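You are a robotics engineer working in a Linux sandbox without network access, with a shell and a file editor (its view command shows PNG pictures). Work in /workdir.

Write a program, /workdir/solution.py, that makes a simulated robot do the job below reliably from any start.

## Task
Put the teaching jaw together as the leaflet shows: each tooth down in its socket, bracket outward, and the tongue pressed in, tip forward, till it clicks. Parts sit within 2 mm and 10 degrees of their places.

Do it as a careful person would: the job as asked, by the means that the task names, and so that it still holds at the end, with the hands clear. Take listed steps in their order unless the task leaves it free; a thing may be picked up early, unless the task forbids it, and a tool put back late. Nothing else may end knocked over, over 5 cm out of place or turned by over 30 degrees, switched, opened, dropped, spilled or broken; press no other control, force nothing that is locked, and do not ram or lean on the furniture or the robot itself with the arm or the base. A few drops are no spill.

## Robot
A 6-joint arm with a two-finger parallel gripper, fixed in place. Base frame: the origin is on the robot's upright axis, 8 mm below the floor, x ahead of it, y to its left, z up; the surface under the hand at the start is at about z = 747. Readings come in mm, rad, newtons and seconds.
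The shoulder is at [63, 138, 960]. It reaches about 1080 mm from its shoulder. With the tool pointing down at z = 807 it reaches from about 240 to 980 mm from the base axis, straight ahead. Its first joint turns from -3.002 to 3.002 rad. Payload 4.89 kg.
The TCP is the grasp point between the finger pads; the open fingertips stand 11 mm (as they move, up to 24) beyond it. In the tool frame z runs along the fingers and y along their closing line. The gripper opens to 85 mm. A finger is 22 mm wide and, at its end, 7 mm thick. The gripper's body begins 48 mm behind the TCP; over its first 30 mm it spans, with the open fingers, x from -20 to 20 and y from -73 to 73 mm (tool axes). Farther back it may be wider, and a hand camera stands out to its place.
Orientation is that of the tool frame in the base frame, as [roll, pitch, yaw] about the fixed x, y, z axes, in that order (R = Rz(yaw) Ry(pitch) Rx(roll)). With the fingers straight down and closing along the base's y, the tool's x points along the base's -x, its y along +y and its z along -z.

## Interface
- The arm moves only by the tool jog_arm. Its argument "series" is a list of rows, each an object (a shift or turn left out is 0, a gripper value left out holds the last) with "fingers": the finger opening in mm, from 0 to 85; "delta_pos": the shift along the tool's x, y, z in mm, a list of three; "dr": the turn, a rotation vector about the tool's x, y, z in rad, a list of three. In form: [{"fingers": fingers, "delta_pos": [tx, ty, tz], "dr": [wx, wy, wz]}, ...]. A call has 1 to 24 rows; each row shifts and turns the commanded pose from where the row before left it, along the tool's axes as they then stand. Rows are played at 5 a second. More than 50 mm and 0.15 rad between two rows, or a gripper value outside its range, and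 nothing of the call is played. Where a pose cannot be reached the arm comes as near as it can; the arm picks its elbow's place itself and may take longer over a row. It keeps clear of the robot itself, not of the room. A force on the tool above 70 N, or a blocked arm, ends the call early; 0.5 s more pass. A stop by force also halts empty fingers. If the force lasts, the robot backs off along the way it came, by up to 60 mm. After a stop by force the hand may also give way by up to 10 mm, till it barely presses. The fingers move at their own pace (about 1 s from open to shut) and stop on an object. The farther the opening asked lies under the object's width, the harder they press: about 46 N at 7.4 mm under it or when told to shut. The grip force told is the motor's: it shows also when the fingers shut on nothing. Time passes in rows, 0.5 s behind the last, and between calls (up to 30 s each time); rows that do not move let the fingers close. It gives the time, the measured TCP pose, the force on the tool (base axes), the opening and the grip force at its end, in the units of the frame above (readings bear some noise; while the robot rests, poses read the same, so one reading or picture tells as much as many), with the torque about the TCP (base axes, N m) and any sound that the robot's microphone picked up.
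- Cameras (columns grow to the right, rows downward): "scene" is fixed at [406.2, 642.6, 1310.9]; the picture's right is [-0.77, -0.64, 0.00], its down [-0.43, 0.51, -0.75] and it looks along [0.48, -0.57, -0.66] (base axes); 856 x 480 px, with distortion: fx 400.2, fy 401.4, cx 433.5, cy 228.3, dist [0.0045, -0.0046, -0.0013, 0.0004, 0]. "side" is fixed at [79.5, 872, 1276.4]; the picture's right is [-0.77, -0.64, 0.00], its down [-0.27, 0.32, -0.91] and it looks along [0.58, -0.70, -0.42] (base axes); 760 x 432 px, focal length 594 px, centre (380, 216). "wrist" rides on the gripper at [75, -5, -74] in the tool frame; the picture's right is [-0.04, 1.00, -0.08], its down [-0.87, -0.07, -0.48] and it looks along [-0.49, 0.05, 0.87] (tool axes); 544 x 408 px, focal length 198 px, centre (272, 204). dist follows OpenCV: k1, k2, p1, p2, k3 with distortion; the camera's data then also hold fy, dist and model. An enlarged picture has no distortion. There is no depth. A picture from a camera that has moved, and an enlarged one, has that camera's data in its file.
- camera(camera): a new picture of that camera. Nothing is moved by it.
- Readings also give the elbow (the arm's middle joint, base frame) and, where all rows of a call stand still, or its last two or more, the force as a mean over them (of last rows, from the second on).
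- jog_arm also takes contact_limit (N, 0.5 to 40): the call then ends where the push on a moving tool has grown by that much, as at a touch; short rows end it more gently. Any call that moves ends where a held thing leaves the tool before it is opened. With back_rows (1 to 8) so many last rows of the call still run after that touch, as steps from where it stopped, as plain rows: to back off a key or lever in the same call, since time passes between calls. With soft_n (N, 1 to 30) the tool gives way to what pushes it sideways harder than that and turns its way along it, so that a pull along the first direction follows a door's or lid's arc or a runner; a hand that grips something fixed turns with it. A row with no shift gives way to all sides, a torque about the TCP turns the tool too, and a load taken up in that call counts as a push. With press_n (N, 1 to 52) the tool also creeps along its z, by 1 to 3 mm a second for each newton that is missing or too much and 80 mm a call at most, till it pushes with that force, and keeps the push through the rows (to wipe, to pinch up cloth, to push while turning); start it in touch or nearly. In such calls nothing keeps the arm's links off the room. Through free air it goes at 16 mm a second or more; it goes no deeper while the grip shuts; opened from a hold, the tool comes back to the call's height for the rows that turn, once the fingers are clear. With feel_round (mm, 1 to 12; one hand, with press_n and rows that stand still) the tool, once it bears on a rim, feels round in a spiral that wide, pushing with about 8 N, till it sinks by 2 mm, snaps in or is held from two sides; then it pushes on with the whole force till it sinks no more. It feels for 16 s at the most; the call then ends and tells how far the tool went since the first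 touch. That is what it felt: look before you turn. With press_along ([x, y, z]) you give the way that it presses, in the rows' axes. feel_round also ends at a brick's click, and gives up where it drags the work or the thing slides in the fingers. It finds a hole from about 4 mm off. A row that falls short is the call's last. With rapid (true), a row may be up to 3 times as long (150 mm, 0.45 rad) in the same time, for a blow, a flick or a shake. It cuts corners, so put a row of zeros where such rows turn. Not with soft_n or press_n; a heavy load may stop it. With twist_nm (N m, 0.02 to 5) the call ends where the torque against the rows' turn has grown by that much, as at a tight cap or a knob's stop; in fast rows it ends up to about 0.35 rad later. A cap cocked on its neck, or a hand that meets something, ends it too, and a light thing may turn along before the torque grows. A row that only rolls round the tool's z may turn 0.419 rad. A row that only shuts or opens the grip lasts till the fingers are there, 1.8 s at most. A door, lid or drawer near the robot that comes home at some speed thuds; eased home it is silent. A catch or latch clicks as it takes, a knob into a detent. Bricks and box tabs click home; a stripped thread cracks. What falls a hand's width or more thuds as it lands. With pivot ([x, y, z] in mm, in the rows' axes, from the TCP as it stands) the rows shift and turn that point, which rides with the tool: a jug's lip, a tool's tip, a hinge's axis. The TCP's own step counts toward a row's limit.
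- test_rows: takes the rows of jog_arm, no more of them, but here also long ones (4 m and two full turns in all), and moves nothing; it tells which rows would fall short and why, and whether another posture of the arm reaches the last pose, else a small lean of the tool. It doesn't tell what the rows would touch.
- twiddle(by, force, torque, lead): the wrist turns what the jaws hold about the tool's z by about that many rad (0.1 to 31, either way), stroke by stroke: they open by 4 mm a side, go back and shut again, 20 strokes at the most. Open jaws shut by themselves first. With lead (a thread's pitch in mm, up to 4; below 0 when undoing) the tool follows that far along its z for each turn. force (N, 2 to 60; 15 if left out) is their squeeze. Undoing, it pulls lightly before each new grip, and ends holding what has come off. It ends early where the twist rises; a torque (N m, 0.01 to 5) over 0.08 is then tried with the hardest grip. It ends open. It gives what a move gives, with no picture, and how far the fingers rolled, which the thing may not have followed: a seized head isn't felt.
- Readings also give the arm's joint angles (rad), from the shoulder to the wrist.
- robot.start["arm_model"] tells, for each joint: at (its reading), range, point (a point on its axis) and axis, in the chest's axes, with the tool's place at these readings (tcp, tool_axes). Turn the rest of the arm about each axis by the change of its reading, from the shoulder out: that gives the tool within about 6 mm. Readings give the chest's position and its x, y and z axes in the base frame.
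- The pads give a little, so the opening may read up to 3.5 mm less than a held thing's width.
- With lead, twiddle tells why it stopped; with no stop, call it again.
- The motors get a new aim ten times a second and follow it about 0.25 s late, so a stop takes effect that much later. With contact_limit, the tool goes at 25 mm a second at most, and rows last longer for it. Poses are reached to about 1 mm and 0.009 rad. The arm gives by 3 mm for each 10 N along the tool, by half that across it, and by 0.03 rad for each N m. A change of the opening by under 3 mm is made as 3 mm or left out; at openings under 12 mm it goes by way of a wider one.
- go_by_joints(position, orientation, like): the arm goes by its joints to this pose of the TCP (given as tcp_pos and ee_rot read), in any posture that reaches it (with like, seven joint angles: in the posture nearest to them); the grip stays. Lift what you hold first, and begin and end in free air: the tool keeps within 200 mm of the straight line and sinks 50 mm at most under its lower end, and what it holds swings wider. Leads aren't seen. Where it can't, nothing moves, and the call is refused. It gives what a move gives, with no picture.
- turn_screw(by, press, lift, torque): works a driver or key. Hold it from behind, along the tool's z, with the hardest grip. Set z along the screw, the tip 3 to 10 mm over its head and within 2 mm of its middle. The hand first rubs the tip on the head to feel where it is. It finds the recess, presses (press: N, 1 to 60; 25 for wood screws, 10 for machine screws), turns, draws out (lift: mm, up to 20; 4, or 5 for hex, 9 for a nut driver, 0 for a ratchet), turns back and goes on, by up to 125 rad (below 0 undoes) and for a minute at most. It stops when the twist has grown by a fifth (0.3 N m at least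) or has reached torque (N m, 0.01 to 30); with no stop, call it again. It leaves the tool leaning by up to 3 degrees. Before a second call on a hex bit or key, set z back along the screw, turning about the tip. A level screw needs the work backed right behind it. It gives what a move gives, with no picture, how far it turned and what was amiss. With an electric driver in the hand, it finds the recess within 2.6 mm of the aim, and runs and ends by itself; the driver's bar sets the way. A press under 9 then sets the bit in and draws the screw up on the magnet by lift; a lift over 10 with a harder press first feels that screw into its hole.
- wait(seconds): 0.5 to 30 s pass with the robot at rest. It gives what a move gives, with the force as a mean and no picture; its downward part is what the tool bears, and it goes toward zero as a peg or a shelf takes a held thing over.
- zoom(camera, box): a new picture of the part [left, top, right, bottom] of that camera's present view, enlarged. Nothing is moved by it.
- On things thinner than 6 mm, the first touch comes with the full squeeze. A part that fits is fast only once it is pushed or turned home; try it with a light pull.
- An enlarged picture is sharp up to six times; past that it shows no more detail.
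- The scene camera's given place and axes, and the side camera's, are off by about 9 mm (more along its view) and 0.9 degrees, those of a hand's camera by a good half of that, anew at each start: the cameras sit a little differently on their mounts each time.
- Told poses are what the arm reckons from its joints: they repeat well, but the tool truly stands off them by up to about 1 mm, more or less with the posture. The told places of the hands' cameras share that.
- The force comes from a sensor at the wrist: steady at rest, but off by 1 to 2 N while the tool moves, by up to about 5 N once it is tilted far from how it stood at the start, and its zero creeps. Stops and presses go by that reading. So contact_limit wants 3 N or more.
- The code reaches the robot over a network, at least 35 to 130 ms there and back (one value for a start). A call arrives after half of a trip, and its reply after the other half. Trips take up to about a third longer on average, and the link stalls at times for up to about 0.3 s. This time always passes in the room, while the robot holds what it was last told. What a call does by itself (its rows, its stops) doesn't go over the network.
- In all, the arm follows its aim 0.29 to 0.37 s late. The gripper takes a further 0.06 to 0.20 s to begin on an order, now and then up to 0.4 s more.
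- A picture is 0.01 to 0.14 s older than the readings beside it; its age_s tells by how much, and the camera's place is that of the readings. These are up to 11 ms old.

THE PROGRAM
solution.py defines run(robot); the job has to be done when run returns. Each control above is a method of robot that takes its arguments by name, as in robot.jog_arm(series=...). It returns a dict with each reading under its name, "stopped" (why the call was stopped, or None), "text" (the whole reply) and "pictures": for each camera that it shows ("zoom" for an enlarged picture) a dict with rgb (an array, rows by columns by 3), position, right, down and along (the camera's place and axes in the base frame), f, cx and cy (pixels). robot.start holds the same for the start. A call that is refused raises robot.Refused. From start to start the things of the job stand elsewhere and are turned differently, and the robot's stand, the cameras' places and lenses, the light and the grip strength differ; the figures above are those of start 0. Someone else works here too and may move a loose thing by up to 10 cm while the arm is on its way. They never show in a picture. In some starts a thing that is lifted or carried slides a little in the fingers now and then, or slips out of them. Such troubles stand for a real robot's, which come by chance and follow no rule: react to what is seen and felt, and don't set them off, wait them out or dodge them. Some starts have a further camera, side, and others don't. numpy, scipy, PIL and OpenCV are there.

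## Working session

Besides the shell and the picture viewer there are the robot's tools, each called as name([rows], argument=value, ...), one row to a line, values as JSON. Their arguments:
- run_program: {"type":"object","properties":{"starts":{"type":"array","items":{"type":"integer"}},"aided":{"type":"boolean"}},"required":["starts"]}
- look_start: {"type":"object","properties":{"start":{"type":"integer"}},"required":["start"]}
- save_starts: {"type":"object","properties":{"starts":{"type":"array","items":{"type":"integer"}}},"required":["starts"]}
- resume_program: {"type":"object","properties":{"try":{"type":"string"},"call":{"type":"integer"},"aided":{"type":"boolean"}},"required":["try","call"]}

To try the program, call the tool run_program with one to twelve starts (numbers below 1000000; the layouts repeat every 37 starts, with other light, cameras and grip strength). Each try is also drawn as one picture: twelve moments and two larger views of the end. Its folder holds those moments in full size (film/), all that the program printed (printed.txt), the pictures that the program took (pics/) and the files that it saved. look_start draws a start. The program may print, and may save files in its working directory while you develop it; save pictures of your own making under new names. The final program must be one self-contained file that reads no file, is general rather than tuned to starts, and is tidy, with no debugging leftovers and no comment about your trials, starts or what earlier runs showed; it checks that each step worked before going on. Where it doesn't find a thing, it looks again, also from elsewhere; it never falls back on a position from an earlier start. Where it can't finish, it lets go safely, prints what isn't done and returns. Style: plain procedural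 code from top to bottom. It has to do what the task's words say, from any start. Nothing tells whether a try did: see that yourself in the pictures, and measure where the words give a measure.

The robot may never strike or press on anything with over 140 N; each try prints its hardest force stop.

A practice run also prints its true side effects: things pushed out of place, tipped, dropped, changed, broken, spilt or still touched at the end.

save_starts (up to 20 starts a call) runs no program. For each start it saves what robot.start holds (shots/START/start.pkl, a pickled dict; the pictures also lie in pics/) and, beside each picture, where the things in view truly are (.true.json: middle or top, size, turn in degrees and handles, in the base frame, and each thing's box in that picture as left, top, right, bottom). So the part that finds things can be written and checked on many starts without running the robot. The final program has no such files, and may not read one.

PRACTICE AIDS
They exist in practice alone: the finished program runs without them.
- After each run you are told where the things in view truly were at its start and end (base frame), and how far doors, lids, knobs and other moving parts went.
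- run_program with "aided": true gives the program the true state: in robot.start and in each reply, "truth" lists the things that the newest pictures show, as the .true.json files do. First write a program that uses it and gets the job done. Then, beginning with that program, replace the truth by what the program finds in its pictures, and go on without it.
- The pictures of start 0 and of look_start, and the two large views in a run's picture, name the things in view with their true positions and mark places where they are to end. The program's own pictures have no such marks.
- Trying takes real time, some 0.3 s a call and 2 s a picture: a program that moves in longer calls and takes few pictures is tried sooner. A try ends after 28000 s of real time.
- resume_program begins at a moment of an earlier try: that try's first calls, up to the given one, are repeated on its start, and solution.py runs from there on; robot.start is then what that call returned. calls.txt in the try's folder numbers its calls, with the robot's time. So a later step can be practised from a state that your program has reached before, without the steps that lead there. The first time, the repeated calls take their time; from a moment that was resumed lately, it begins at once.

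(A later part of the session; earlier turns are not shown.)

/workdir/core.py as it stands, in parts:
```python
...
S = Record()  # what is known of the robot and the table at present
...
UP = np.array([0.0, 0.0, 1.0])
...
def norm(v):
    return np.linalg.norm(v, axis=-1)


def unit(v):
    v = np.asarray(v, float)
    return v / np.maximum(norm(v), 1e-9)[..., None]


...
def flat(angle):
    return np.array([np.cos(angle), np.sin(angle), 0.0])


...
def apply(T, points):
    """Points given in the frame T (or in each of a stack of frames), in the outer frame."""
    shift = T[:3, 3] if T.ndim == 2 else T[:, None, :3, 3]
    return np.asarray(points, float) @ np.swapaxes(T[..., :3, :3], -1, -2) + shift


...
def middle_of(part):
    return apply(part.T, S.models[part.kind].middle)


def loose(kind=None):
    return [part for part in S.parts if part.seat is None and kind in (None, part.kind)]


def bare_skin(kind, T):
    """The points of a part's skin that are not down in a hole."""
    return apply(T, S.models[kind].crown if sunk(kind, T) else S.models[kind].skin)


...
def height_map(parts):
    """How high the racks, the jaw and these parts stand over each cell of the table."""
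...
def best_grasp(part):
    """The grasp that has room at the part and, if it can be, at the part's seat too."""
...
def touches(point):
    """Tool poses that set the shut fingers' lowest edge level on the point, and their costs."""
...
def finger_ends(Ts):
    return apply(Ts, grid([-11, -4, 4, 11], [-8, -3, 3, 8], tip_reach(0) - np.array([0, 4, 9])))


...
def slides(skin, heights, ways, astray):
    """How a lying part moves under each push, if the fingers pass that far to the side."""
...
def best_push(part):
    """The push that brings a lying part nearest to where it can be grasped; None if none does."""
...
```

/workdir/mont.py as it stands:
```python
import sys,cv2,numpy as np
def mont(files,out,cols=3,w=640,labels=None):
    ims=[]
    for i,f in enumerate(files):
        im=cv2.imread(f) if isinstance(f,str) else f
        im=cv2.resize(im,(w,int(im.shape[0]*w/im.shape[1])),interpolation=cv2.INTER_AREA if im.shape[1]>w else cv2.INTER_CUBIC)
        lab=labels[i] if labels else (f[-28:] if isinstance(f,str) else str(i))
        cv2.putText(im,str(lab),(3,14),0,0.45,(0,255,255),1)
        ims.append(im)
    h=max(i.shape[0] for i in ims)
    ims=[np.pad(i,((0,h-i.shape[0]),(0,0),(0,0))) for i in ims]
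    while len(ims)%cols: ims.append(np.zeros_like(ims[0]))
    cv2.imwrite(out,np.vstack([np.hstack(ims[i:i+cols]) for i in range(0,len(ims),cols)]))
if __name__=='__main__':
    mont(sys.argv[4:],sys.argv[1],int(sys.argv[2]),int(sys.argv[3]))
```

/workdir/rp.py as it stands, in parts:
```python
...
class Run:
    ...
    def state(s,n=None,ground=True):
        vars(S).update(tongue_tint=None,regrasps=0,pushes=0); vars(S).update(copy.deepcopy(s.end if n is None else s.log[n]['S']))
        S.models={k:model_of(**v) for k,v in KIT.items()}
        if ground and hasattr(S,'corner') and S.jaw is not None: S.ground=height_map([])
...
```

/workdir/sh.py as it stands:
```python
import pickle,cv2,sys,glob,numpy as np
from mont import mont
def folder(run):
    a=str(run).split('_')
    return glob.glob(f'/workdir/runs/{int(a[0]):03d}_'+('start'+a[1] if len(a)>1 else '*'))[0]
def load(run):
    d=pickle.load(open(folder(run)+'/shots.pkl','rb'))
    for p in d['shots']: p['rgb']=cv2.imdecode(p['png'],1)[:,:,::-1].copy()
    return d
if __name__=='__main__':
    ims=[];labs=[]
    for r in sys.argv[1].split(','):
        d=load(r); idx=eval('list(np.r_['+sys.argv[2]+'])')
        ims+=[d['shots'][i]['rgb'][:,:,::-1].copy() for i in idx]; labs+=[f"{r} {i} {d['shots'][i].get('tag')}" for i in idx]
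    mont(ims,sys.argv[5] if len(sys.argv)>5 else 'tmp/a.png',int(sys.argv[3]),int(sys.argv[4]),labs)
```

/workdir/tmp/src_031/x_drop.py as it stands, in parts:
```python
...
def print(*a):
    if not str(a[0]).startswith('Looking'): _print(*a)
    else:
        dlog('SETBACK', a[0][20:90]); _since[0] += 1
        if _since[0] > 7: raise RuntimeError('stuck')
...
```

View /workdir/tmp/a.png

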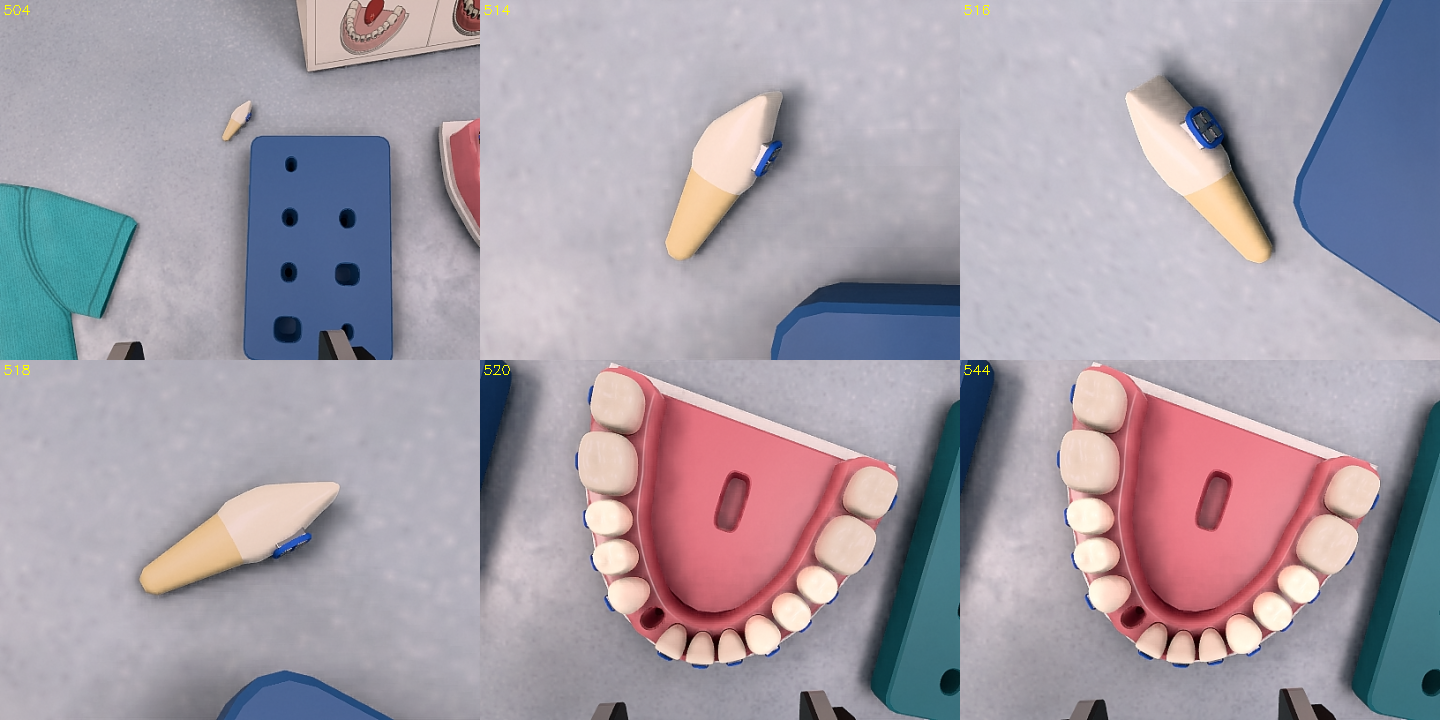

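run_program(starts=[126], aided=true)

```text
start 126: the program ran to its end; ended at 1320 s after 707 calls; force stops 0; side effects: none; picture: runs/032_start126/film.png
truly, at the start (base frame, mm): teaching jaw middle [707.0, 364.0, 762.0], turned -102.0 degrees; incisor middle [890.0, 665.0, 742.0], turned -26.0 degrees; incisor middle [800.0, 743.0, 742.0], turned -51.0 degrees; incisor middle [555.0, 204.0, 742.0], turned 114.0 degrees; incisor middle [737.0, 167.0, 772.0], turned 91.0 degrees; canine tooth middle [756.0, 643.0, 775.0], turned -125.0 degrees; canine tooth middle [672.0, 114.0, 775.0], turned 88.0 degrees; premolar middle [700.0, 659.0, 770.0], turned 74.0 degrees; premolar middle [542.0, 312.0, 745.0], turned 180.0 degrees; premolar middle [740.0, 585.0, 770.0], turned 74.0 degrees; premolar middle [851.0, 253.0, 745.0], turned 102.0 degrees; large molar middle [520.0, 509.0, 762.0], turned 30.0 degrees; large molar middle [730.0, 107.0, 771.0], turned -7.0 degrees; small molar middle [679.0, 174.0, 769.0], turned -89.0 degrees; small molar middle [683.0, 601.0, 770.0], turned 84.0 degrees; model tongue middle [790.0, 96.0, 778.0], turned 175.0 degrees
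truly, at the end (base frame, mm): teaching jaw middle [707.0, 364.0, 762.0], turned -102.0 degrees; incisor middle [887.0, 674.0, 742.0], turned -28.0 degrees; incisor middle [640.0, 369.0, 788.0], turned -91.0 degrees; incisor middle [643.0, 351.0, 788.0], turned -70.0 degrees; incisor middle [644.0, 388.0, 788.0], turned -117.0 degrees; canine tooth middle [653.0, 333.0, 791.0], turned -52.0 degrees; canine tooth middle [671.0, 416.0, 791.0], turned -151.0 degrees; premolar middle [716.0, 430.0, 787.0], turned -172.0 degrees; premolar middle [688.0, 301.0, 787.0], turned -37.0 degrees; premolar middle [693.0, 425.0, 787.0], turned -162.0 degrees; premolar middle [669.0, 315.0, 787.0], turned -42.0 degrees; large molar middle [714.0, 287.0, 786.0], turned -25.0 degrees; large molar middle [746.0, 432.0, 786.0], turned 179.0 degrees; small molar middle [746.0, 276.0, 785.0], turned -12.0 degrees; small molar middle [779.0, 429.0, 785.0], turned 170.0 degrees; model tongue middle [790.0, 96.0, 778.0], turned 175.0 degrees
Looking again: the hand cannot get at a loose incisor.
Looking again: the hand cannot get at a loose incisor.
Looking again: the hand cannot get at a loose incisor.
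Looking again: the hand cannot get at a loose incisor.
Looking again: the hand cannot get at a loose incisor.
Looking again: the hand cannot get at a loose incisor.
Looking again: the hand cannot get at a loose incisor.
Looking again: the hand cannot get at a loose incisor.
Looking again: the hand cannot get at a loose incisor.
Looking again: the hand cannot get at a loose incisor.
Looking again: the hand cannot get at a loose incisor.
Looking again: the hand cannot get at a loose incisor.
Looking again: the hand cannot get at a loose incisor.
Not in place: incisor, tongue
```

```bash
cd /workdir && grep -n "best_push\|best_grasp.*incisor\|lower\|!" runs/032_start126/dlog.txt | cut -c1-190 | tail -50
```

```text
55:lower c318 #117 short -1.0 F[-0.7  0.1 -0.5] 0.0s
59:best_grasp c336 #122 incisor [554.8 216.1 744. ] tilt 82: cost 3.9 lean 44 w 19.7 +14 y[0.1 1.  0.2] z[ 0.6  0.1 -0.8] at [-3.2 -0.   5. ] 1.4s
63:best_grasp c357 #128 incisor [897.3 656.6 744.2] tilt 83: None 1.4s
64:best_push c357 #128 lean 40 shift [-5.8 10.5  0. ] from [897.3 656.6 744.2] 5.7s
66:best_grasp c368 #131 incisor [803.  732.3 743.9] tilt 83: cost 10.6 lean 44 w 20.1 +14 y[0.1 0.9 0.5] z[ 0.7  0.3 -0.7] at [-1.6  0.5  7.4] 1.4s
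71:best_grasp c390 #138 incisor [894.3 665.8 743.9] tilt 83: None 1.4s
72:best_push c390 #138 None 3.8s
75:best_grasp c414 #149 incisor [894.3 665.9 744.1] tilt 83: None 1.4s
76:best_push c414 #149 None 3.7s
79:best_grasp c438 #160 incisor [894.1 665.9 744.2] tilt 83: None 1.5s
80:best_push c438 #160 None 3.8s
83:best_grasp c464 #171 incisor [737.1 167.5 784. ] tilt 1: cost 1.8 lean 11 w 19.6 +14 y[-0. -1. -0.] z[ 0.2  0.  -1. ] at [-5.8 -0.7  4.3] 2.2s
87:best_grasp c484 #177 incisor [894.1 666.  744.2] tilt 83: None 1.4s
88:best_push c484 #177 None 3.7s
91:best_grasp c508 #188 incisor [894.3 666.2 743.9] tilt 83: None 1.3s
92:best_push c508 #188 None 3.8s
95:best_grasp c532 #199 incisor [894.3 666.  743.8] tilt 83: None 1.6s
96:best_push c532 #199 None 3.8s
99:best_grasp c557 #210 incisor [894.3 665.9 744. ] tilt 83: None 1.4s
100:best_push c557 #210 None 3.7s
103:best_grasp c581 #221 incisor [894.4 666.1 743.6] tilt 83: None 1.5s
104:best_push c581 #221 None 4.0s
107:best_grasp c605 #232 incisor [894.1 665.8 744.4] tilt 83: None 1.4s
108:best_push c605 #232 None 3.9s
111:best_grasp c629 #243 incisor [894.3 666.  744. ] tilt 83: None 1.3s
112:best_push c629 #243 None 3.8s
115:best_grasp c653 #254 incisor [894.1 665.9 744.2] tilt 83: None 1.5s
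116:best_push c653 #254 None 3.9s
119:best_grasp c679 #265 incisor [894.2 665.9 744.2] tilt 83: None 1.4s
120:best_push c679 #265 None 3.8s
123:best_grasp c703 #276 incisor [894.4 666.  743.9] tilt 83: None 1.4s
124:best_push c703 #276 None 3.7s
```

```bash
cd /workdir && cat > p1.py <<'EOF'
from rp import *
r=Run('32_126')
for n in (128,138):
    r.state(n)
    print('shoulder',S.shoulder,'table',S.table,'size',S.size)
    print('rack',[k[:,:2].round() .tolist() for k in S.racks]); print('leaflet',S.leaflet.fit)
    for p in loose('incisor'): print(middle_of(p),p.T[:3,2],norm((middle_of(p)-S.shoulder)[:2]), norm((apply(p.T,S.models[p.kind].skin)-S.shoulder)[:,:2]).min(), norm((apply(p.T,S.models[p.kind].skin)-S.shoulder)[:,:2]).max())
for d in range(1020,1130,5):
    pt=S.shoulder*[1,1,0]+d*flat(0.64)+(S.table+3)*UP
    Ts,c=touches(pt)
    print(d,len(Ts),np.degrees(np.arccos(-Ts[:,2,2])).min() if len(Ts) else '',np.degrees(np.arccos(-Ts[:,2,2])).max() if len(Ts) else '')
EOF
python3 p1.py; grep -h "best_push\|best_grasp.*incisor" runs/02[0-3]_start15/dlog.txt runs/019_start15/dlog.txt | cut -c1-170 | tail -40; tail -n 3 runs/02[0-3]_start15/printed.txt
```

```text
shoulder [ 59.76   0.01 960.02] table 736.7677144620296 size 0.972816536290056
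rack [[[815.0, 517.0], [583.0, 582.0], [624.0, 729.0], [856.0, 664.0]], [[815.0, 52.0], [575.0, 81.0], [593.0, 231.0], [833.0, 202.0]]]
leaflet [906.01 376.22 -23.25 205.73]
[737.05 167.52 783.99] [-0.01 -0.01  1.  ] 697.7037701637224 688.6211311488466 709.162391051187
[802.95 732.3  743.92] [ 0.29 -0.95  0.13] 1043.3572451712955 1031.6427202915413 1064.228556052226
shoulder [ 59.76   0.01 960.02] table 736.7677293414228 size 0.9728140289095711
rack [[[815.0, 517.0], [583.0, 582.0], [624.0, 729.0], [856.0, 664.0]], [[815.0, 52.0], [575.0, 81.0], [593.0, 231.0], [833.0, 202.0]]]
leaflet [906.01 376.22 -23.25 205.73]
[737.05 167.52 783.99] [-0.01 -0.01  1.  ] 697.7037706021052 688.6211549957925 709.1623619463003
1020 428 28.64788975654117 53.858032742297425
1025 390 28.647889756541144 53.858032742297425
1030 372 28.647889756541144 53.85803274229742
1035 343 32.085636527326116 53.858032742297425
1040 307 32.08563652732609 53.85803274229742
1045 268 35.52338329811102 53.85803274229741
1050 240 35.52338329811105 53.85803274229742
1055 197 37.815214478634324 53.85803274229741
1060 169 38.96113006889599 53.85803274229742
1065 125 41.252961249419286 53.85803274229741
1070 80 43.544792429942575 53.85803274229741
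1075 50 45.836623610465864 53.85803274229742
1080 21 50.420285971512456 53.85803274229741
1085 0  
1090 0  
1095 0  
1100 0  
1105 0  
1110 0  
1115 0  
1120 0  
1125 0  
best_grasp c3 #0 incisor [897.8 656.5 744.6] tilt 81: None 1.6s
best_push c3 #0 lean 42 shift [-17.9 -59.4   0. ] from [897.8 656.5 744.6] 8.2s
best_grasp c15 #3 incisor [803.3 732.  743.9] tilt 83: cost 10.6 lean 44 w 19.3 +14 y[0.1 0.9 0.5] z[ 0.7  0.3 -0.7] at [-1.3 -0.8 10.1] 1.2s
best_grasp c62 #15 incisor [900.1 656.9 743.7] tilt 83: cost 62.3 lean 44 w 42.4 +14 y[ 0.2 -0.4  0.9] z[0.6 0.8 0.3] at [-2.1 -2.5 -3. ] 1.3s
best_push c62 #15 lean 42 shift [-17.9 -59.4   0. ] from [900.1 656.9 743.7] 7.7s
best_grasp c74 #18 incisor [529.5 395.5 743.5] tilt 83: cost 3.3 lean 54 w 19.6 +14 y[0.1 1.  0.2] z[ 0.5  0.1 -0.9] at [-3.3  0.2  4.1] 1.6s
best_grasp c95 #24 incisor [900.5 656.4 743.5] tilt 83: None 1.2s
best_push c95 #24 lean 44 shift [-17.9 -59.4   0. ] from [900.5 656.4 743.5] 7.3s
best_grasp c107 #27 incisor [737.5 167.1 783.6] tilt 1: cost 3.2 lean 22 w 19.5 +14 y[0. 1. 0.] z[-0.4  0.  -0.9] at [-5.6 -0.8  8.6] 2.7s
best_grasp c128 #33 incisor [898.1 649.  744.7] tilt 82: None 1.3s
best_push c128 #33 lean 39 shift [ -2. -62.   0.] from [898.1 649.  744.7] 9.1s
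best_grasp c139 #36 incisor [896.6 590.8 745.3] tilt 81: cost 27.0 lean 33 w 27.6 +14 y[-0.4 -0.7  0.6] z[ 0.9 -0.2  0.3] at [ 7.7  2.2 20.6] 1.2s
best_grasp c175 #50 incisor [892.9 590.  744.3] tilt 82: cost 18.5 lean 44 w 19.7 +14 y[-0.1 -1.  -0. ] z[ 0.8 -0.   0.6] at [-4.  -0.7 18. ] 1.2s
best_grasp c194 #55 incisor [544.1 446.6 743.5] tilt 83: cost 11.6 lean 44 w 19.3 +14 y[0.1 0.9 0.5] z[ 0.7  0.3 -0.7] at [-1.3 -0.8 10.1] 1.5s
best_grasp c239 #67 incisor [518.  416.5 744. ] tilt 82: cost 7.1 lean 65 w 19.5 +14 y[0.  1.  0.2] z[ 0.3  0.2 -0.9] at [-4.  -0.3  6.5] 1.4s
best_grasp c342 #126 incisor [554.9 216.2 743.7] tilt 82: cost 3.4 lean 54 w 19.5 +14 y[ 0.  1. -0.] z[ 0.5 -0.  -0.9] at [-3.4 -0.8  4.2] 1.3s
best_grasp c363 #132 incisor [897.8 656.5 744.6] tilt 81: None 0.9s
best_grasp c374 #135 incisor [803.3 732.  743.9] tilt 83: cost 11.6 lean 44 w 19.3 +14 y[0.1 0.9 0.5] z[ 0.7  0.3 -0.7] at [-1.3 -0.8 10.1] 0.9s
best_grasp c420 #147 incisor [900.8 656.4 744.5] tilt 83: None 0.9s
best_grasp c431 #150 incisor [530.1 396.2 743.7] tilt 83: cost 3.4 lean 54 w 19.6 +14 y[0.1 1.  0.2] z[ 0.5  0.1 -0.9] at [-3.3  0.2  4.1] 1.3s
best_grasp c451 #156 incisor [901.1 656.4 743.9] tilt 83: None 1.0s
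best_grasp c462 #159 incisor [737.5 167.1 783.6] tilt 1: cost 3.2 lean 22 w 19.5 +14 y[-0. -1. -0.] z[-0.4  0.  -0.9] at [-5.6 -0.8  8.6] 2.4s
best_grasp c483 #165 incisor [903.7 658.5 744.6] tilt 83: None 1.2s
best_grasp c494 #168 incisor [905.5 660.6 744.8] tilt 83: None 1.1s
best_grasp c530 #184 incisor [905.8 660.9 743.5] tilt 83: None 1.2s
best_grasp c564 #200 incisor [906.1 660.8 743.8] tilt 83: None 1.2s
best_grasp c588 #210 incisor [905.7 660.9 744.4] tilt 82: None 1.3s
best_grasp c610 #220 incisor [905.8 661.3 744.6] tilt 81: None 1.3s
best_grasp c632 #230 incisor [905.8 661.  743.9] tilt 82: None 1.3s
best_grasp c656 #240 incisor [905.9 661.  743.6] tilt 83: None 1.2s
best_grasp c690 #256 incisor [906.1 660.9 743.9] tilt 82: None 1.2s
best_grasp c732 #275 incisor [905.9 660.8 744.1] tilt 82: None 1.3s
best_grasp c760 #288 incisor [905.7 660.8 744.3] tilt 83: None 1.2s
best_grasp c800 #307 incisor [906.  660.8 743.5] tilt 83: None 1.3s
best_grasp c824 #317 incisor [905.9 661.  743.7] tilt 83: None 1.1s
best_grasp c846 #327 incisor [905.8 661.  744.6] tilt 82: None 1.2s
best_grasp c868 #337 incisor [905.9 661.1 744.3] tilt 82: None 1.3s
best_grasp c890 #347 incisor [905.6 661.  744.6] tilt 83: None 1.3s
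best_grasp c924 #363 incisor [906.  660.8 743.8] tilt 82: None 1.2s
best_grasp c947 #373 incisor [906.  661.2 743.4] tilt 83: None 1.1s
==> runs/020_start15/printed.txt <==
Looking again, since the hand cannot get at a loose incisor.
Looking again, since the hand cannot get at a loose incisor.
Not in place: incisor, tongue

==> runs/021_start15/printed.txt <==

==> runs/022_start15/printed.txt <==

==> runs/023_start15/printed.txt <==
Looking again, since the fingers missed the incisor.
The jaw is put together.
```

```bash
cd /workdir && ls src; grep -l -i "drag" src/*.py *.py tmp/*.py 2>/dev/null; ls runs | tr '\n' ' '
```

```text
base0.py
devtail.py
e1.py
e2.py
e3.py
e4.py
e5.py
e6.py
e7.py
f_tmp.py
hooks.py
p10_run.py
p1_geom.py
p2_parts.py
p3_arm.py
p4_pics.py
p5_jaw.py
p6_room.py
p7_fit.py
p8_plan.py
p9_do.py
v_tmp.py
x_30.py
x_drag.py
x_drop.py
x_mid.py
x_short.py
m2.py
002_start1 004_start0 005_start0 006_start11 007_start12 007_start13 007_start14 007_start15 007_start16 007_start18 007_start21 007_start22 007_start28 007_start33 008_start0 009_start11 010_start11 011_start11 012_start11 013_start17 013_start23 013_start29 013_start6 014_start23 015_start23 016_start12 016_start16 016_start21 017_start0 017_start12 017_start21 018_start0 018_start12 018_start21 018_start3 019_start11 019_start15 019_start16 019_start2 019_start20 019_start28 019_start29 019_start31 019_start33 019_start36 019_start6 020_start15 021_start15 022_start15 023_start15 024_start36 025_start1 025_start10 025_start13 025_start4 025_start5 025_start7 025_start8 025_start9 026_start14 026_start17 026_start18 026_start19 026_start22 026_start23 026_start24 026_start25 027_start20 027_start26 027_start27 027_start30 027_start32 027_start34 027_start35 027_start6 028_start26 028_start30 028_start31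 028_start7 029_start26 030_start31 031_start118 031_start126 031_start137 031_start141 031_start142 031_start147 032_start126 
```

```bash
cd /workdir && cat src/x_drag.py; cat runs/021_start15/dlog.txt | cut -c1-200 | head -30; cat runs/022_start15/dlog.txt | cut -c1-200 | head -30; grep -n "def drag" -A32 runs/019_start15/solution.py | head -60
```

```text
_touches = touches
def touches(point):
    Ts, cost = _touches(point)
    want = unit(flat(heading(point - S.shoulder)) * np.sin(0.72) - UP * np.cos(0.72))
    ok = (norm(Ts[:, :3, 2] - want) < 0.25) & (abs(Ts[:, 2, 1]) < 0.1) & (Ts[:, 2, 2] > -0.8)
    return Ts[ok], cost[ok]
def _rr(robot):
    wake(robot); free_hand(); rng = np.random.default_rng(1); X = []
    part = min(loose('incisor'), key=lambda p: norm(middle_of(p)[:2] - (555, 204)))
    home = np.array([490., 220])
    for k in range(40):
        room, skin = room_map(other_than(part)), bare_skin(part.kind, part.T)
        heights = np.where(height_map([part]) > S.ground, height_map([part]), 0)
        foot, axis = np.r_[skin.mean(0)[:2], skin[:, 2].min()], flat(heading(part.T[:, 2]))
        height = rng.choice([3, 7, 10])
        ways = [w for along in [0, 7, -8, 14, 21, -18] for w in pushes(foot + along * axis + height * UP, room, heights) if 15 < norm(w.shift) < 50]
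        d = norm(apply(slides(skin, heights, ways, 0), foot[None])[:, 0, :2] - home)
        way = ways[np.argmin(np.maximum(d, 35) + 10 * rng.random(len(d)))]
        travel(raised(way.T, 75), 0); lower(raised(way.T, 25), 5); short = lower(way.T, 2.5)
        stop = glide(moved(S.tool, way.shift), 4, contact_limit=4); end = S.tool
        glide(raised(S.tool, 45), 8)
        M = slides(skin, heights, [way], 0)[0]
        S.parts = other_than(part); new = measure(apply(M, middle_of(part)), ['incisor'])
        dlog('XP h', height, 'rel %d len %d' % (_deg(wrap(heading(way.shift) - heading(axis))), norm(way.shift)), 'short %.1f' % short, stop, 'pred', (apply(M, middle_of(part)) - middle_of(part))[:2], _deg(heading(M[:, 0])), 'real', (middle_of(new) - middle_of(part))[:2], _deg(wrap(heading(new.T[:, 2]) - heading(axis))), 'up', new.T[2, :3])
        X.append((part.T, way, end, new.T)); pickle.dump(X, open('xp.pkl', 'wb'))
        part = new
lower c6 #0 short 10.8 F[-0.1 -0.6  1.6] 0.0s
  ident #0 [554.6 228.1 743.7] incisor 0.85  d[ 1.5 -0.   0.5] tilt 82/83  0.2s
XP pos 7 0 0 toolaxis -68 True z 1.8 1.5 -0.1 F0 [ 1.  -1.   0.1] [-1.7  0.5  7.8] [-0.4 -1.8  3.3] moved along 21.1 across -8.0 turn -10 up [-1.   0.1  0.1]
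lower c20 #3 short 10.0 F[-0.1 -0.2 -0.2] 0.0s
  ident #3 [560.7 225.5 744. ] incisor 0.85  d[ 1.3 -0.6 -0. ] tilt 82/83  0.2s
XP pos 7 0 180 toolaxis -57 True z 1.0 0.7 -1.4 F0 [ 0.7 -0.4 -0.6] [-1.5  0.1  4.9] [-0.4  0.6  0.6] moved along 0.3 across 2.1 turn -1 up [-1.   0.1  0.1]
lower c34 #6 short 10.2 F[ 0.   0.1 -0.2] 0.0s
  ident #6 [552.6 238.8 743.5] incisor 0.84  d[ 1.  -0.3  0.3] tilt 82/83  0.2s
XP pos 7 0 90 toolaxis -56 True z 1.2 1.0 -1.3 F0 [ 0.1 -0.6 -0.2] [-2.2 -0.5  5.8] [ 0.  -0.2 -0.2] moved along 1.8 across -0.1 turn 3 up [-1.  -0.3  0.1]
lower c48 #9 short 10.9 F[ 0.7 -0.7  0.5] 0.0s
  ident #9 [574.6 235.8 743.5] incisor 0.85  d[ 1.2 -0.3 -0.2] tilt 81/82  0.2s
XP pos 7 0 270 toolaxis -59 True z 1.9 1.7 -1.0 F0 [ 0.  -0.7 -0.6] [0.4 0.5 7.5] [-4.4  2.6  1.1] moved along 6.4 across -0.4 turn -1 up [-0.8  0.6  0.1]
  ident #12 [570.6 248.  744.9] incisor 0.83  d[ 0.5 -0.2  0.2] tilt 82/83  0.2s
XP press 7 0 0 toolaxis -58 None z 1.9 0.3 -5.6 F0 [ 0.1 -0.8 -0.2] [-1.   1.2  5.3] [ 0.4  0.1 -0.3] moved along 16.0 across -10.2 turn -15 up [-1.   0.1  0.1]
  ident #15 [576.6 239.6 743.7] incisor 0.87  d[ 0.8 -0.7  0.5] tilt 82/83  0.2s
XP press 7 0 180 toolaxis -42 None z 2.1 0.6 -5.2 F0 [ 0.5 -0.2 -0.3] [-1.5  0.7  7. ] [-0.4  0.5  4.1] moved along 0.8 across 1.9 turn -1 up [-1.   0.1  0.1]
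  ident #18 [571.6 253.8 744. ] incisor 0.84  d[ 1.  -0.1  0.4] tilt 82/83  0.2s
XP press 7 0 90 toolaxis -42 None z 2.1 0.7 -11.7 F0 [ 0.3 -0.6  0.3] [-1.2  0.7  5.9] [-0.1 -1.1  0.8] moved along 2.3 across 0.2 turn 2 up [-1.  -0.3  0.1]
  ident #21 [591.7 245.6 743.7] incisor 0.84  d[ 1.1 -0.4  0.6] tilt 82/83  0.2s
XP press 7 0 270 toolaxis -44 None z 1.8 1.5 -6.1 F0 [ 1.2 -0.4 -0.6] [-0.8  0.3  7.4] [-5.7  4.   1.9] moved along -0.8 across -0.3 turn 5 up [-1.  -0.3  0.1]
  ident #24 [582.8 261.4 743.8] incisor 0.85  d[ 0.9 -0.6  0. ] tilt 82/83  0.2s
XP press 7 4 0 toolaxis -50 None z 2.4 0.5 0.3 F0 [ 0.9 -0.4  0. ] [-0.5 -0.1  6.8] [-1.1 -3.8  6. ] moved along 23.3 across -3.0 turn -2 up [-1.   0.1  0.1]
  ident #27 [585.1 260.1 743.6] incisor 0.85  d[ 0.5 -0.8 -0.1] tilt 82/83  0.2s
XP press 7 4 180 toolaxis -45 None z 2.2 2.1 -4.3 F0 [-0.3 -0.4 -0.3] [-1.7  0.5  6.5] [0.4 0.8 1.1] moved along 0.0 across 0.6 turn 0 up [-1.   0.1  0.1]
  ident #30 [578.  275.  743.5] incisor 0.85  d[ 0.6 -0.2  0.6] tilt 82/83  0.2s
XP press 7 4 90 toolaxis -45 None z 2.0 1.4 -9.1 F0 [ 0.7 -1.   0.2] [-1.4  0.3  4.7] [ 0.3 -0.2  0.1] moved along 2.4 across -0.1 turn 2 up [-1.  -0.3  0.1]
  ident #33 [598.7 268.8 743.9] incisor 0.83  d[ 0.5 -0.7  0.3] tilt 82/83  0.2s
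XP press 7 4 270 toolaxis -47 None z 2.0 0.3 -4.4 F0 [ 1.  -0.8  0.2] [-0.4  0.8  6. ] [-0.4  0.  -0.8] moved along -0.3 across -0.4 turn 6 up [-1.  -0.3  0.1]
FINAL worst mm, yaw, tilt [275.3 149.7  83. ]
cpu 11 pics 37 calls 165
  ident #0 [520.7 214.6 743.7] incisor 0.82  d[0.1 0.3 0.1] tilt 82/83  0.2s
XP h 7 rel 102 len 40 short 0.1 True pred [-34.2  -1.5] -12 real [-22.9  -5.6] 6 up [-1.   0.   0.1]
  ident #3 [524.9 218.5 743.6] incisor 0.81  d[ 0.4 -0.3  0.2] tilt 82/83  0.2s
XP h 7 rel 52 len 40 short 0.5 True pred [-7.1  8. ] -75 real [-10.6  10.6] -6 up [-1.   0.   0.1]
  ident #6 [497.2 224.2 743.7] incisor 0.81  d[0.7 0.5 0.3] tilt 82/83  0.2s
XP h 7 rel 87 len 26 short -0.4 False pred [-24.2   3. ] -7 real [-27.   -2.4] 23 up [-1.   0.   0.1]
  ident #9 [481.9 189.1 743.9] incisor 0.81  d[1.  0.6 0.6] tilt 82/83  0.2s
XP h 3 rel 154 len 40 short -0.2 False pred [-12.4 -29.6] 35 real [ -2.  -34.5] 14 up [-1.  -0.3  0.1]
  ident #12 [494.9 195.3 743.9] incisor 0.81  d[0.  0.  0.6] tilt 82/83  0.2s
XP h 7 rel -24 len 18 short 0.1 False pred [ 2.6 11. ] 0 real [ 0.1 10.5] 0 up [-1.  -0.3  0.1]
  ident #15 [477.7 204.6 743.9] incisor 0.81  d[0.6 0.5 0.3] tilt 82/83  0.2s
XP h 3 rel 21 len 40 short -0.3 False pred [-14.7   9.9] -48 real [-22.7  -5.8] 9 up [-1.   0.1  0.1]
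  ident #18 [467.1 193.4 743.7] incisor 0.83  d[0.6 0.7 0.2] tilt 82/83  0.2s
XP h 7 rel -18 len 18 short 0.3 False pred [-2.7  4.6] 22 real [-5.8 13.4] -2 up [-1.   0.   0.1]
  ident #21 [463.1 223.3 743.7] incisor 0.82  d[0.9 0.7 0.2] tilt 82/83  0.2s
XP h 3 rel -16 len 40 short -0.4 False pred [-0.9 21.1] 5 real [-3.3 23.5] -3 up [-1.   0.   0.1]
  ident #24 [465.6 238.6 743.7] incisor 0.81  d[0.3 0.8 0.5] tilt 82/83  0.2s
XP h 7 rel -28 len 26 short 0.2 False pred [ 4.9 12.9] -12 real [ 4.9 14.4] -9 up [-1.   0.   0.1]
  ident #27 [453.2 229.  744. ] incisor 0.80  d[0.4 0.4 0.8] tilt 82/83  0.2s
XP h 7 rel 71 len 25 short 0.3 False pred [-12.3 -11.1] 38 real [-19.1  -7.8] -5 up [-1.   0.1  0.1]
  ident #30 [461.  241.3 744.4] incisor 0.81  d[0.9 0.1 0.4] tilt 82/83  0.2s
XP h 10 rel -88 len 18 short 0.2 False pred [14.5  9. ] 0 real [15.9  6.8] -13 up [-1.   0.   0.1]
  ident #33 [465.5 237.8 743.9] incisor 0.85  d[0.2 0.1 0.4] tilt 82/83  0.2s
XP h 7 rel -137 len 26 short 0.0 False pred [ 3.1 -1.2] 17 real [18.6 -2.6] -7 up [-1.   0.   0.1]
  ident #36 [473.6 241.5 743.9] incisor 0.83  d[0.9 0.1 0.6] tilt 82/83  0.2s
XP h 3 rel 51 len 18 short 0.4 False pred [-7.3  5.1] -25 real [-9.3  3.2] -10 up [-1.   0.   0.1]
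  ident #39 [480.6 248.1 744.2] incisor 0.81  d[ 0.4 -0.1  0.3] tilt 82/83  0.2s
XP h 7 rel -13 len 26 short -0.1 False pred [8.9 8.5] 2 real [12.8 12.7] -7 up [-1.   0.   0.1]
  ident #42 [473.5 238.6 743.9] incisor 0.81  d[ 1.1 -0.   0.4] tilt 82/83  0.2s
XP h 3 rel 172 len 26 short -0.1 False pred [-11.  -13.7] 21 real [-11.3 -19.6] -16 up [-1.   0.1  0.1]
1370:def drag(part):
1371-    """Slides a part that cannot be grasped into the open, with shut fingers on its top."""
1372-    T, shift = best_drag(part)
1373-    travel(raised(T, 70), 0)
1374-    feel_down(T)
1375-    glide(moved(S.tool, shift), 4, contact_limit=18)
1376-    glide(raised(S.tool, 45), 8)
1377-    S.parts = other_than(part)
1378-    measure(middle_of(part) + 0.7 * shift, [part.kind])
1379-
1380-
1381-def inspect(part, seat):
1382-    """Measures a part in or near the seat; tells by how far it misses it."""
1383-    place, model = seat_pose(seat), S.models[part.kind]
1384-    spot, outward = apply(place, model.middle), -place[:3, 1]
1385-    pics = close_looks(spot, other_than(part), [UP + 0.9 * outward, UP - 0.6 * outward], model.view)
1386-    seen = best_fit(pics, part.kind, spot, place[:3, :3] @ rot_z([0, np.pi]), 2)
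1387-    shift, turn = offset(part.kind, seen.T, place)
1388-    part.T = seen.T
1389-    if seen.score < 0.4 or turn > np.radians(10):
1390-        return np.inf
1391-    return max(abs(shift[2]), norm(shift) - ARM_ERROR)
1392-
1393-
1394-def settle(part, seat):
1395-    """Checks a part that is in its seat, and presses it home where it needs that."""
1396-    miss = inspect(part, seat)
1397-    if part.kind == "tongue" and miss < 6:
1398-        S.clicked = press(part, 56) or S.clicked
1399-        miss = inspect(part, seat) if S.clicked else np.inf
1400-    elif TOLERANCE < miss < 12:
1401-        press(part, 12)
1402-        miss = inspect(part, seat)
```

```bash
cd /workdir && for d in runs/02[4-9]_* runs/030_*; do n=$(grep -c "^best_push" $d/dlog.txt); [ "$n" != 0 ] && { echo $d $n; grep -B1 "^best_push" $d/dlog.txt | cut -c1-100 | head -12; }; done; python3 - <<'EOF'
import glob,json,numpy as np,pickle
for f in sorted(glob.glob('/workdir/runs/0[12]*/log.pkl')):
    pass
seen={}
for f in sorted(glob.glob('/workdir/shots/*/pics/*.true.json')):
    k=int(f.split('/')[3]); d=json.load(open(f)); d=d if isinstance(d,list) else d.get('things',d)
    for t in d:
        if any(w in t['name'] for w in ('incisor','molar','canine')):
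            c=np.array(t.get('centre',t.get('middle'))); r=np.hypot(c[0]-60,c[1])
            if r>985: seen.setdefault(k,set()).add((int(r),int(c[0]),int(c[1]),int(c[2])))
for k in sorted(seen): print(k,sorted(seen[k]))
EOF
```

```text
runs/024_start36 6
best_grasp c3 #0 incisor [876.5  91.6 744.6] tilt 83: cost 19.1 lean 0 w 24.7 +8 y[-0.1  0.9 -0.5] z
best_push c3 #0 lean 9 shift [18.5 18.3  0. ] from [876.5  91.6 744.6] 13.0s
--
best_grasp c15 #3 incisor [886.  649.2 745. ] tilt 83: cost 54.0 lean 44 w 55.9 +14 y[ 0.1 -0.   1. 
best_push c15 #3 lean 42 shift [ -7.5 -24.9   0. ] from [886.  649.2 745. ] 6.5s
--
best_grasp c27 #6 incisor [782.4 717.7 744.5] tilt 83: cost 22.1 lean 33 w 21.8 +6 y[ 0.  -0.9  0.3]
best_push c27 #6 lean 36 shift [-43.1  44.5   0. ] from [782.4 717.7 744.5] 7.5s
--
best_grasp c62 #15 incisor [877.3 625.1 745.3] tilt 83: cost 28.3 lean 33 w 18.2 +6 y[0.1 0.9 0.5] z
best_push c62 #15 lean 32 shift [ 18.7 -35.3   0. ] from [877.3 625.1 745.3] 5.8s
--
runs/025_start10 2
best_grasp c208 #84 premolar [546.7 249.9 756.6] tilt 81: cost 50.1 lean 0 w 52.9 +14 y[-0.2 -0.  -1
best_push c208 #84 lean 9 shift [-60.2 -14.6   0. ] from [546.7 249.9 756.6] 12.4s
--
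best_grasp c363 #128 incisor [564.2  67.4 753.1] tilt 83: cost 19.1 lean 0 w 24.8 +14 y[ 0.1 -0.9  0
best_push c363 #128 lean 9 shift [-60.2 -14.6   0. ] from [564.2  67.4 753.1] 11.8s
runs/025_start7 3
best_grasp c362 #129 incisor [812.1 629.9 750.7] tilt 83: cost 13.7 lean 44 w 22.2 +14 y[-0.   0.9 -
best_push c362 #129 lean 17 shift [-45.  -42.6   0. ] from [812.1 629.9 750.7] 11.6s
--
best_grasp c641 #235 tongue [684.7 347.7 805. ] tilt 47: cost 10.9 lean 44 w 68.3 +14 y[ 0.7  0.7 -0
best_push c641 #235 lean 0 shift [-60.2 -14.6   0. ] from [684.7 347.7 805. ] 13.6s
--
best_grasp c684 #252 tongue [682.2 346.  803.2] tilt 45: cost 10.8 lean 33 w 65.1 +14 y[0.8 0.6 0. ]
best_push c684 #252 lean 0 shift [-60.2 -14.6   0. ] from [682.2 346.  803.2] 14.0s
runs/025_start8 2
best_grasp c326 #122 canine [705.3 119.1 759.1] tilt 81: cost 25.3 lean 54 w 22.7 +8 y[0.1 0.8 0.6] 
best_push c326 #122 lean 9 shift [-62.    1.3   0. ] from [705.3 119.1 759.1] 12.4s
--
best_grasp c337 #125 canine [683.7 120.2 759.5] tilt 80: cost 14.0 lean 33 w 23.3 +8 y[0.1 0.9 0.5] 
best_push c337 #125 lean 9 shift [-38.4  11.1   0. ] from [683.7 120.2 759.5] 15.4s
runs/025_start9 1
best_grasp c210 #84 premolar [575.   36.9 742.8] tilt 80: cost 22.2 lean 22 w 28.5 +8 y[-0.2  0.7 -0
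best_push c210 #84 lean 9 shift [-15.3  60.1   0. ] from [575.   36.9 742.8] 16.3s
runs/026_start18 1
best_grasp c210 #84 premolar [888.7  73.4 758.4] tilt 81: cost 11.5 lean 11 w 25.3 +14 y[ 0.1 -0.9  
best_push c210 #84 lean 0 shift [ 14.  -60.4   0. ] from [888.7  73.4 758.4] 10.8s
runs/026_start23 1
best_grasp c352 #126 incisor [879.6 508.6 749.5] tilt 83: cost 56.6 lean 22 w 55.8 +6 y[ 0.1 -0.2  1
best_push c352 #126 lean 36 shift [-18.1  18.7   0. ] from [879.6 508.6 749.5] 10.4s
runs/027_start20 1
best_grasp c393 #141 incisor [887.1 657.8 755.3] tilt 83: cost 19.2 lean 44 w 24.0 +8 y[-0.   0.9 -0
best_push c393 #141 lean 46 shift [-17.9 -59.4   0. ] from [887.1 657.8 755.3] 6.5s
runs/027_start26 1
best_grasp c472 #166 tongue [899.4  36.8 753.1] tilt 92: cost 16.5 lean 22 w 48.1 +14 y[-0.1 -0.6  0
best_push c472 #166 lean 0 shift [ 14.  -60.4   0. ] from [899.4  36.8 753.1] 22.0s
runs/027_start27 1
best_grasp c209 #84 premolar [722.5 214.9 760.4] tilt 80: cost 34.7 lean 0 w 26.2 +8 y[-0.4  0.5  0.
best_push c209 #84 lean 0 shift [62.  0.  0.] from [722.5 214.9 760.4] 13.9s
runs/027_start6 2
best_grasp c216 #87 premolar [490.5 144.7 758.4] tilt 80: cost 25.4 lean 33 w 28.7 +8 y[0.1 0.7 0.8]
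best_push c216 #87 lean 0 shift [-32.5 -52.8   0. ] from [490.5 144.7 758.4] 15.0s
--
best_grasp c248 #96 premolar [489.4 140.6 758.5] tilt 80: cost 25.4 lean 33 w 28.8 +8 y[0.1 0.6 0.8]
best_push c248 #96 lean 9 shift [-32.5 -52.8   0. ] from [489.4 140.6 758.5] 14.3s
runs/028_start26 4
best_grasp c405 #162 premolar [832.1 193.2 740.7] tilt 80: cost 30.3 lean 22 w 29.5 +14 y[-0.3  0.6 
best_push c405 #162 lean 9 shift [59.9 15.9  0. ] from [832.1 193.2 740.7] 11.6s
--
best_grasp c417 #165 premolar [759.3 461.8 740.6] tilt 79: cost 36.4 lean 11 w 28.4 +6 y[-0.2  0.6  
best_push c417 #165 lean 0 shift [-60.2 -14.6   0. ] from [759.3 461.8 740.6] 14.1s
--
best_grasp c543 #214 premolar [844.7 198.9 740.3] tilt 80: cost 10.8 lean 22 w 24.1 +8 y[-0.1  1.   
best_push c543 #214 lean 9 shift [59.9 15.9  0. ] from [844.7 198.9 740.3] 17.0s
--
best_grasp c754 #304 premolar [1174.6 -146.5  748.7] tilt 61: None 1.2s
best_push c754 #304 None 0.3s
runs/028_start30 2
best_grasp c174 #77 small molar [694.7 526.8 762.8] tilt 76: cost 27.4 lean 11 w 29.4 +14 y[-0.8 -0.
best_push c174 #77 lean 0 shift [ 52.4 -33.1   0. ] from [694.7 526.8 762.8] 12.3s
--
best_grasp c396 #160 large molar [609.4 367.7 799.1] tilt 76: cost 22.0 lean 54 w 30.9 +8 y[-0.   0.
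best_push c396 #160 lean 0 shift [-59.6  17.2   0. ] from [609.4 367.7 799.1] 14.4s
runs/028_start31 2
best_grasp c502 #179 incisor [814.  641.4 748.4] tilt 83: cost 11.0 lean 44 w 18.4 +6 y[0.1 1.  0. ]
best_push c502 #179 lean 23 shift [-27.8  28.7   0. ] from [814.  641.4 748.4] 8.4s
--
best_grasp c2891 #802 tongue [470.4  38.8 764.1] tilt 111: cost 819.4 lean 54 w 34.7 +14 y[ 0.4 -0. 
best_push c2891 #802 lean 0 shift [16.6 59.7  0. ] from [470.4  38.8 764.1] 24.0s
runs/028_start7 2
best_grasp c559 #200 incisor [812.2 629.9 750.4] tilt 83: cost 14.1 lean 44 w 22.2 +14 y[-0.   0.9 -
best_push c559 #200 lean 17 shift [-45.  -42.6   0. ] from [812.2 629.9 750.4] 13.1s
--
best_grasp c871 #288 tongue [681.  319.4 790.1] tilt 169: cost 72.5 lean 22 w 48.9 +6 y[ 1.  -0.   0
best_push c871 #288 lean 9 shift [18.5 18.3  0. ] from [681.  319.4 790.1] 12.5s
runs/029_start26 5
best_grasp c117 #41 tongue [754.6 309.7 785.6] tilt 41: cost 28.2 lean 11 w 48.4 +8 y[ 0.8 -0.  -0.7
best_push c117 #41 lean 0 shift [25.1  6.7  0. ] from [754.6 309.7 785.6] 13.9s
--
best_grasp c160 #56 tongue [594.8 141.2 754. ] tilt 33: cost 31.7 lean 39 w 51.9 +8 y[ 1.   0.2 -0. 
best_push c160 #56 lean 9 shift [-54.5 -29.6   0. ] from [594.8 141.2 754. ] 17.8s
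--
best_grasp c170 #59 tongue [594.5 141.  754. ] tilt 34: cost 31.3 lean 33 w 48.8 +6 y[-0.8 -0.  -0.6
best_push c170 #59 lean 9 shift [-54.5 -29.6   0. ] from [594.5 141.  754. ] 19.1s
--
best_grasp c180 #62 tongue [594.3 141.  754. ] tilt 31: cost 22.9 lean 33 w 51.9 +6 y[-1.  -0.2 -0. 
best_push c180 #62 lean 9 shift [-54.5 -29.6   0. ] from [594.3 141.  754. ] 18.8s
--
2 [(1029, 824, 690, 752)]
3 [(1029, 854, 655, 741)]
8 [(1000, 888, 561, 785)]
15 [(1048, 800, 743, 742), (1063, 890, 665, 742)]
16 [(1022, 938, 525, 752)]
20 [(1064, 898, 656, 753)]
26 [(1004, 803, 676, 737)]
28 [(990, 871, 569, 766)]
31 [(996, 826, 638, 746)]
35 [(995, 841, 618, 743)]
36 [(1023, 793, 715, 742), (1054, 882, 660, 742)]
39 [(1029, 824, 690, 752)]
```

```bash
cd /workdir && cat > p1.py <<'EOF'
from rp import *
import core
r=Run('32_126')
def lean(T): return int(np.degrees(np.arccos(-T[2,2])))
for n in (127,137):
  for sh in (0,33):
    r.state(n); S.failed=[]
    k=S.racks[0]; S.racks[0]=k+sh*unit(k[1]-k[0]); S.ground=height_map([])
    p=max(loose('incisor'),key=lambda p:middle_of(p)[0])
    g=best_grasp(p); w=best_push(p)
    print(n,sh,middle_of(p),p.T[:3,2],g and (g.risk,lean(g.T)),w and (w.cost,w.shift,lean(w.T),finger_ends(w.T[None])[0].mean(0)))
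    if w:
        skin=bare_skin(p.kind,p.T); heights=np.where(height_map([p])>S.ground,height_map([p]),0)
        for a in (-2.5,0,2.5):
            M=slides(skin,heights,[w],a)[0]; q=copy.deepcopy(p); q.T=M@p.T; print('   ',middle_of(q),q.T[:3,2],norm((middle_of(q)-S.shoulder)[:2]))
EOF
python3 p1.py
```

```text
127 0 [897.32 656.57 744.24] [ 0.65 -0.75  0.12] None (np.float64(479.4927120815521), array([-5.85, 10.48,  0.  ]), 40, array([908.37, 637.29, 756.5 ]))
    [893.14 666.51 744.24] [ 0.71 -0.69  0.12] 1067.1204273663668
    [895.46 662.22 744.24] [ 0.68 -0.72  0.12] 1066.2648201236264
    [897.07 657.55 744.24] [ 0.65 -0.75  0.12] 1064.6335980441916
127 33 [897.32 656.57 744.24] [ 0.65 -0.75  0.12] (np.float64(45.73660285953414), 43) (np.float64(80.9202341198683), array([ -0.39, -11.99,   0.  ]), 44, array([881.86, 692.1 , 749.85]))
    [897.2  650.63 744.24] [ 0.78 -0.61  0.12] 1060.4848096585602
    [896.92 650.61 744.24] [ 0.76 -0.64  0.12] 1060.2438609840624
    [896.68 650.63 744.24] [ 0.73 -0.67  0.12] 1060.0668001286538
137 0 [894.34 665.85 743.86] [ 0.63 -0.77  0.12] None None
137 33 [894.34 665.85 743.86] [ 0.63 -0.77  0.12] None (np.float64(83.71993420164668), array([ 12.18, -22.97,   0.  ]), 44, array([869.99, 706.76, 749.49]))
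    [901.31 652.15 743.86] [ 0.79 -0.61  0.12] 1064.6590657756192
    [898.58 654.24 743.86] [ 0.74 -0.66  0.12] 1063.7875824930052
    [897.14 655.96 743.86] [ 0.7  -0.7   0.12] 1063.7158230500022
```

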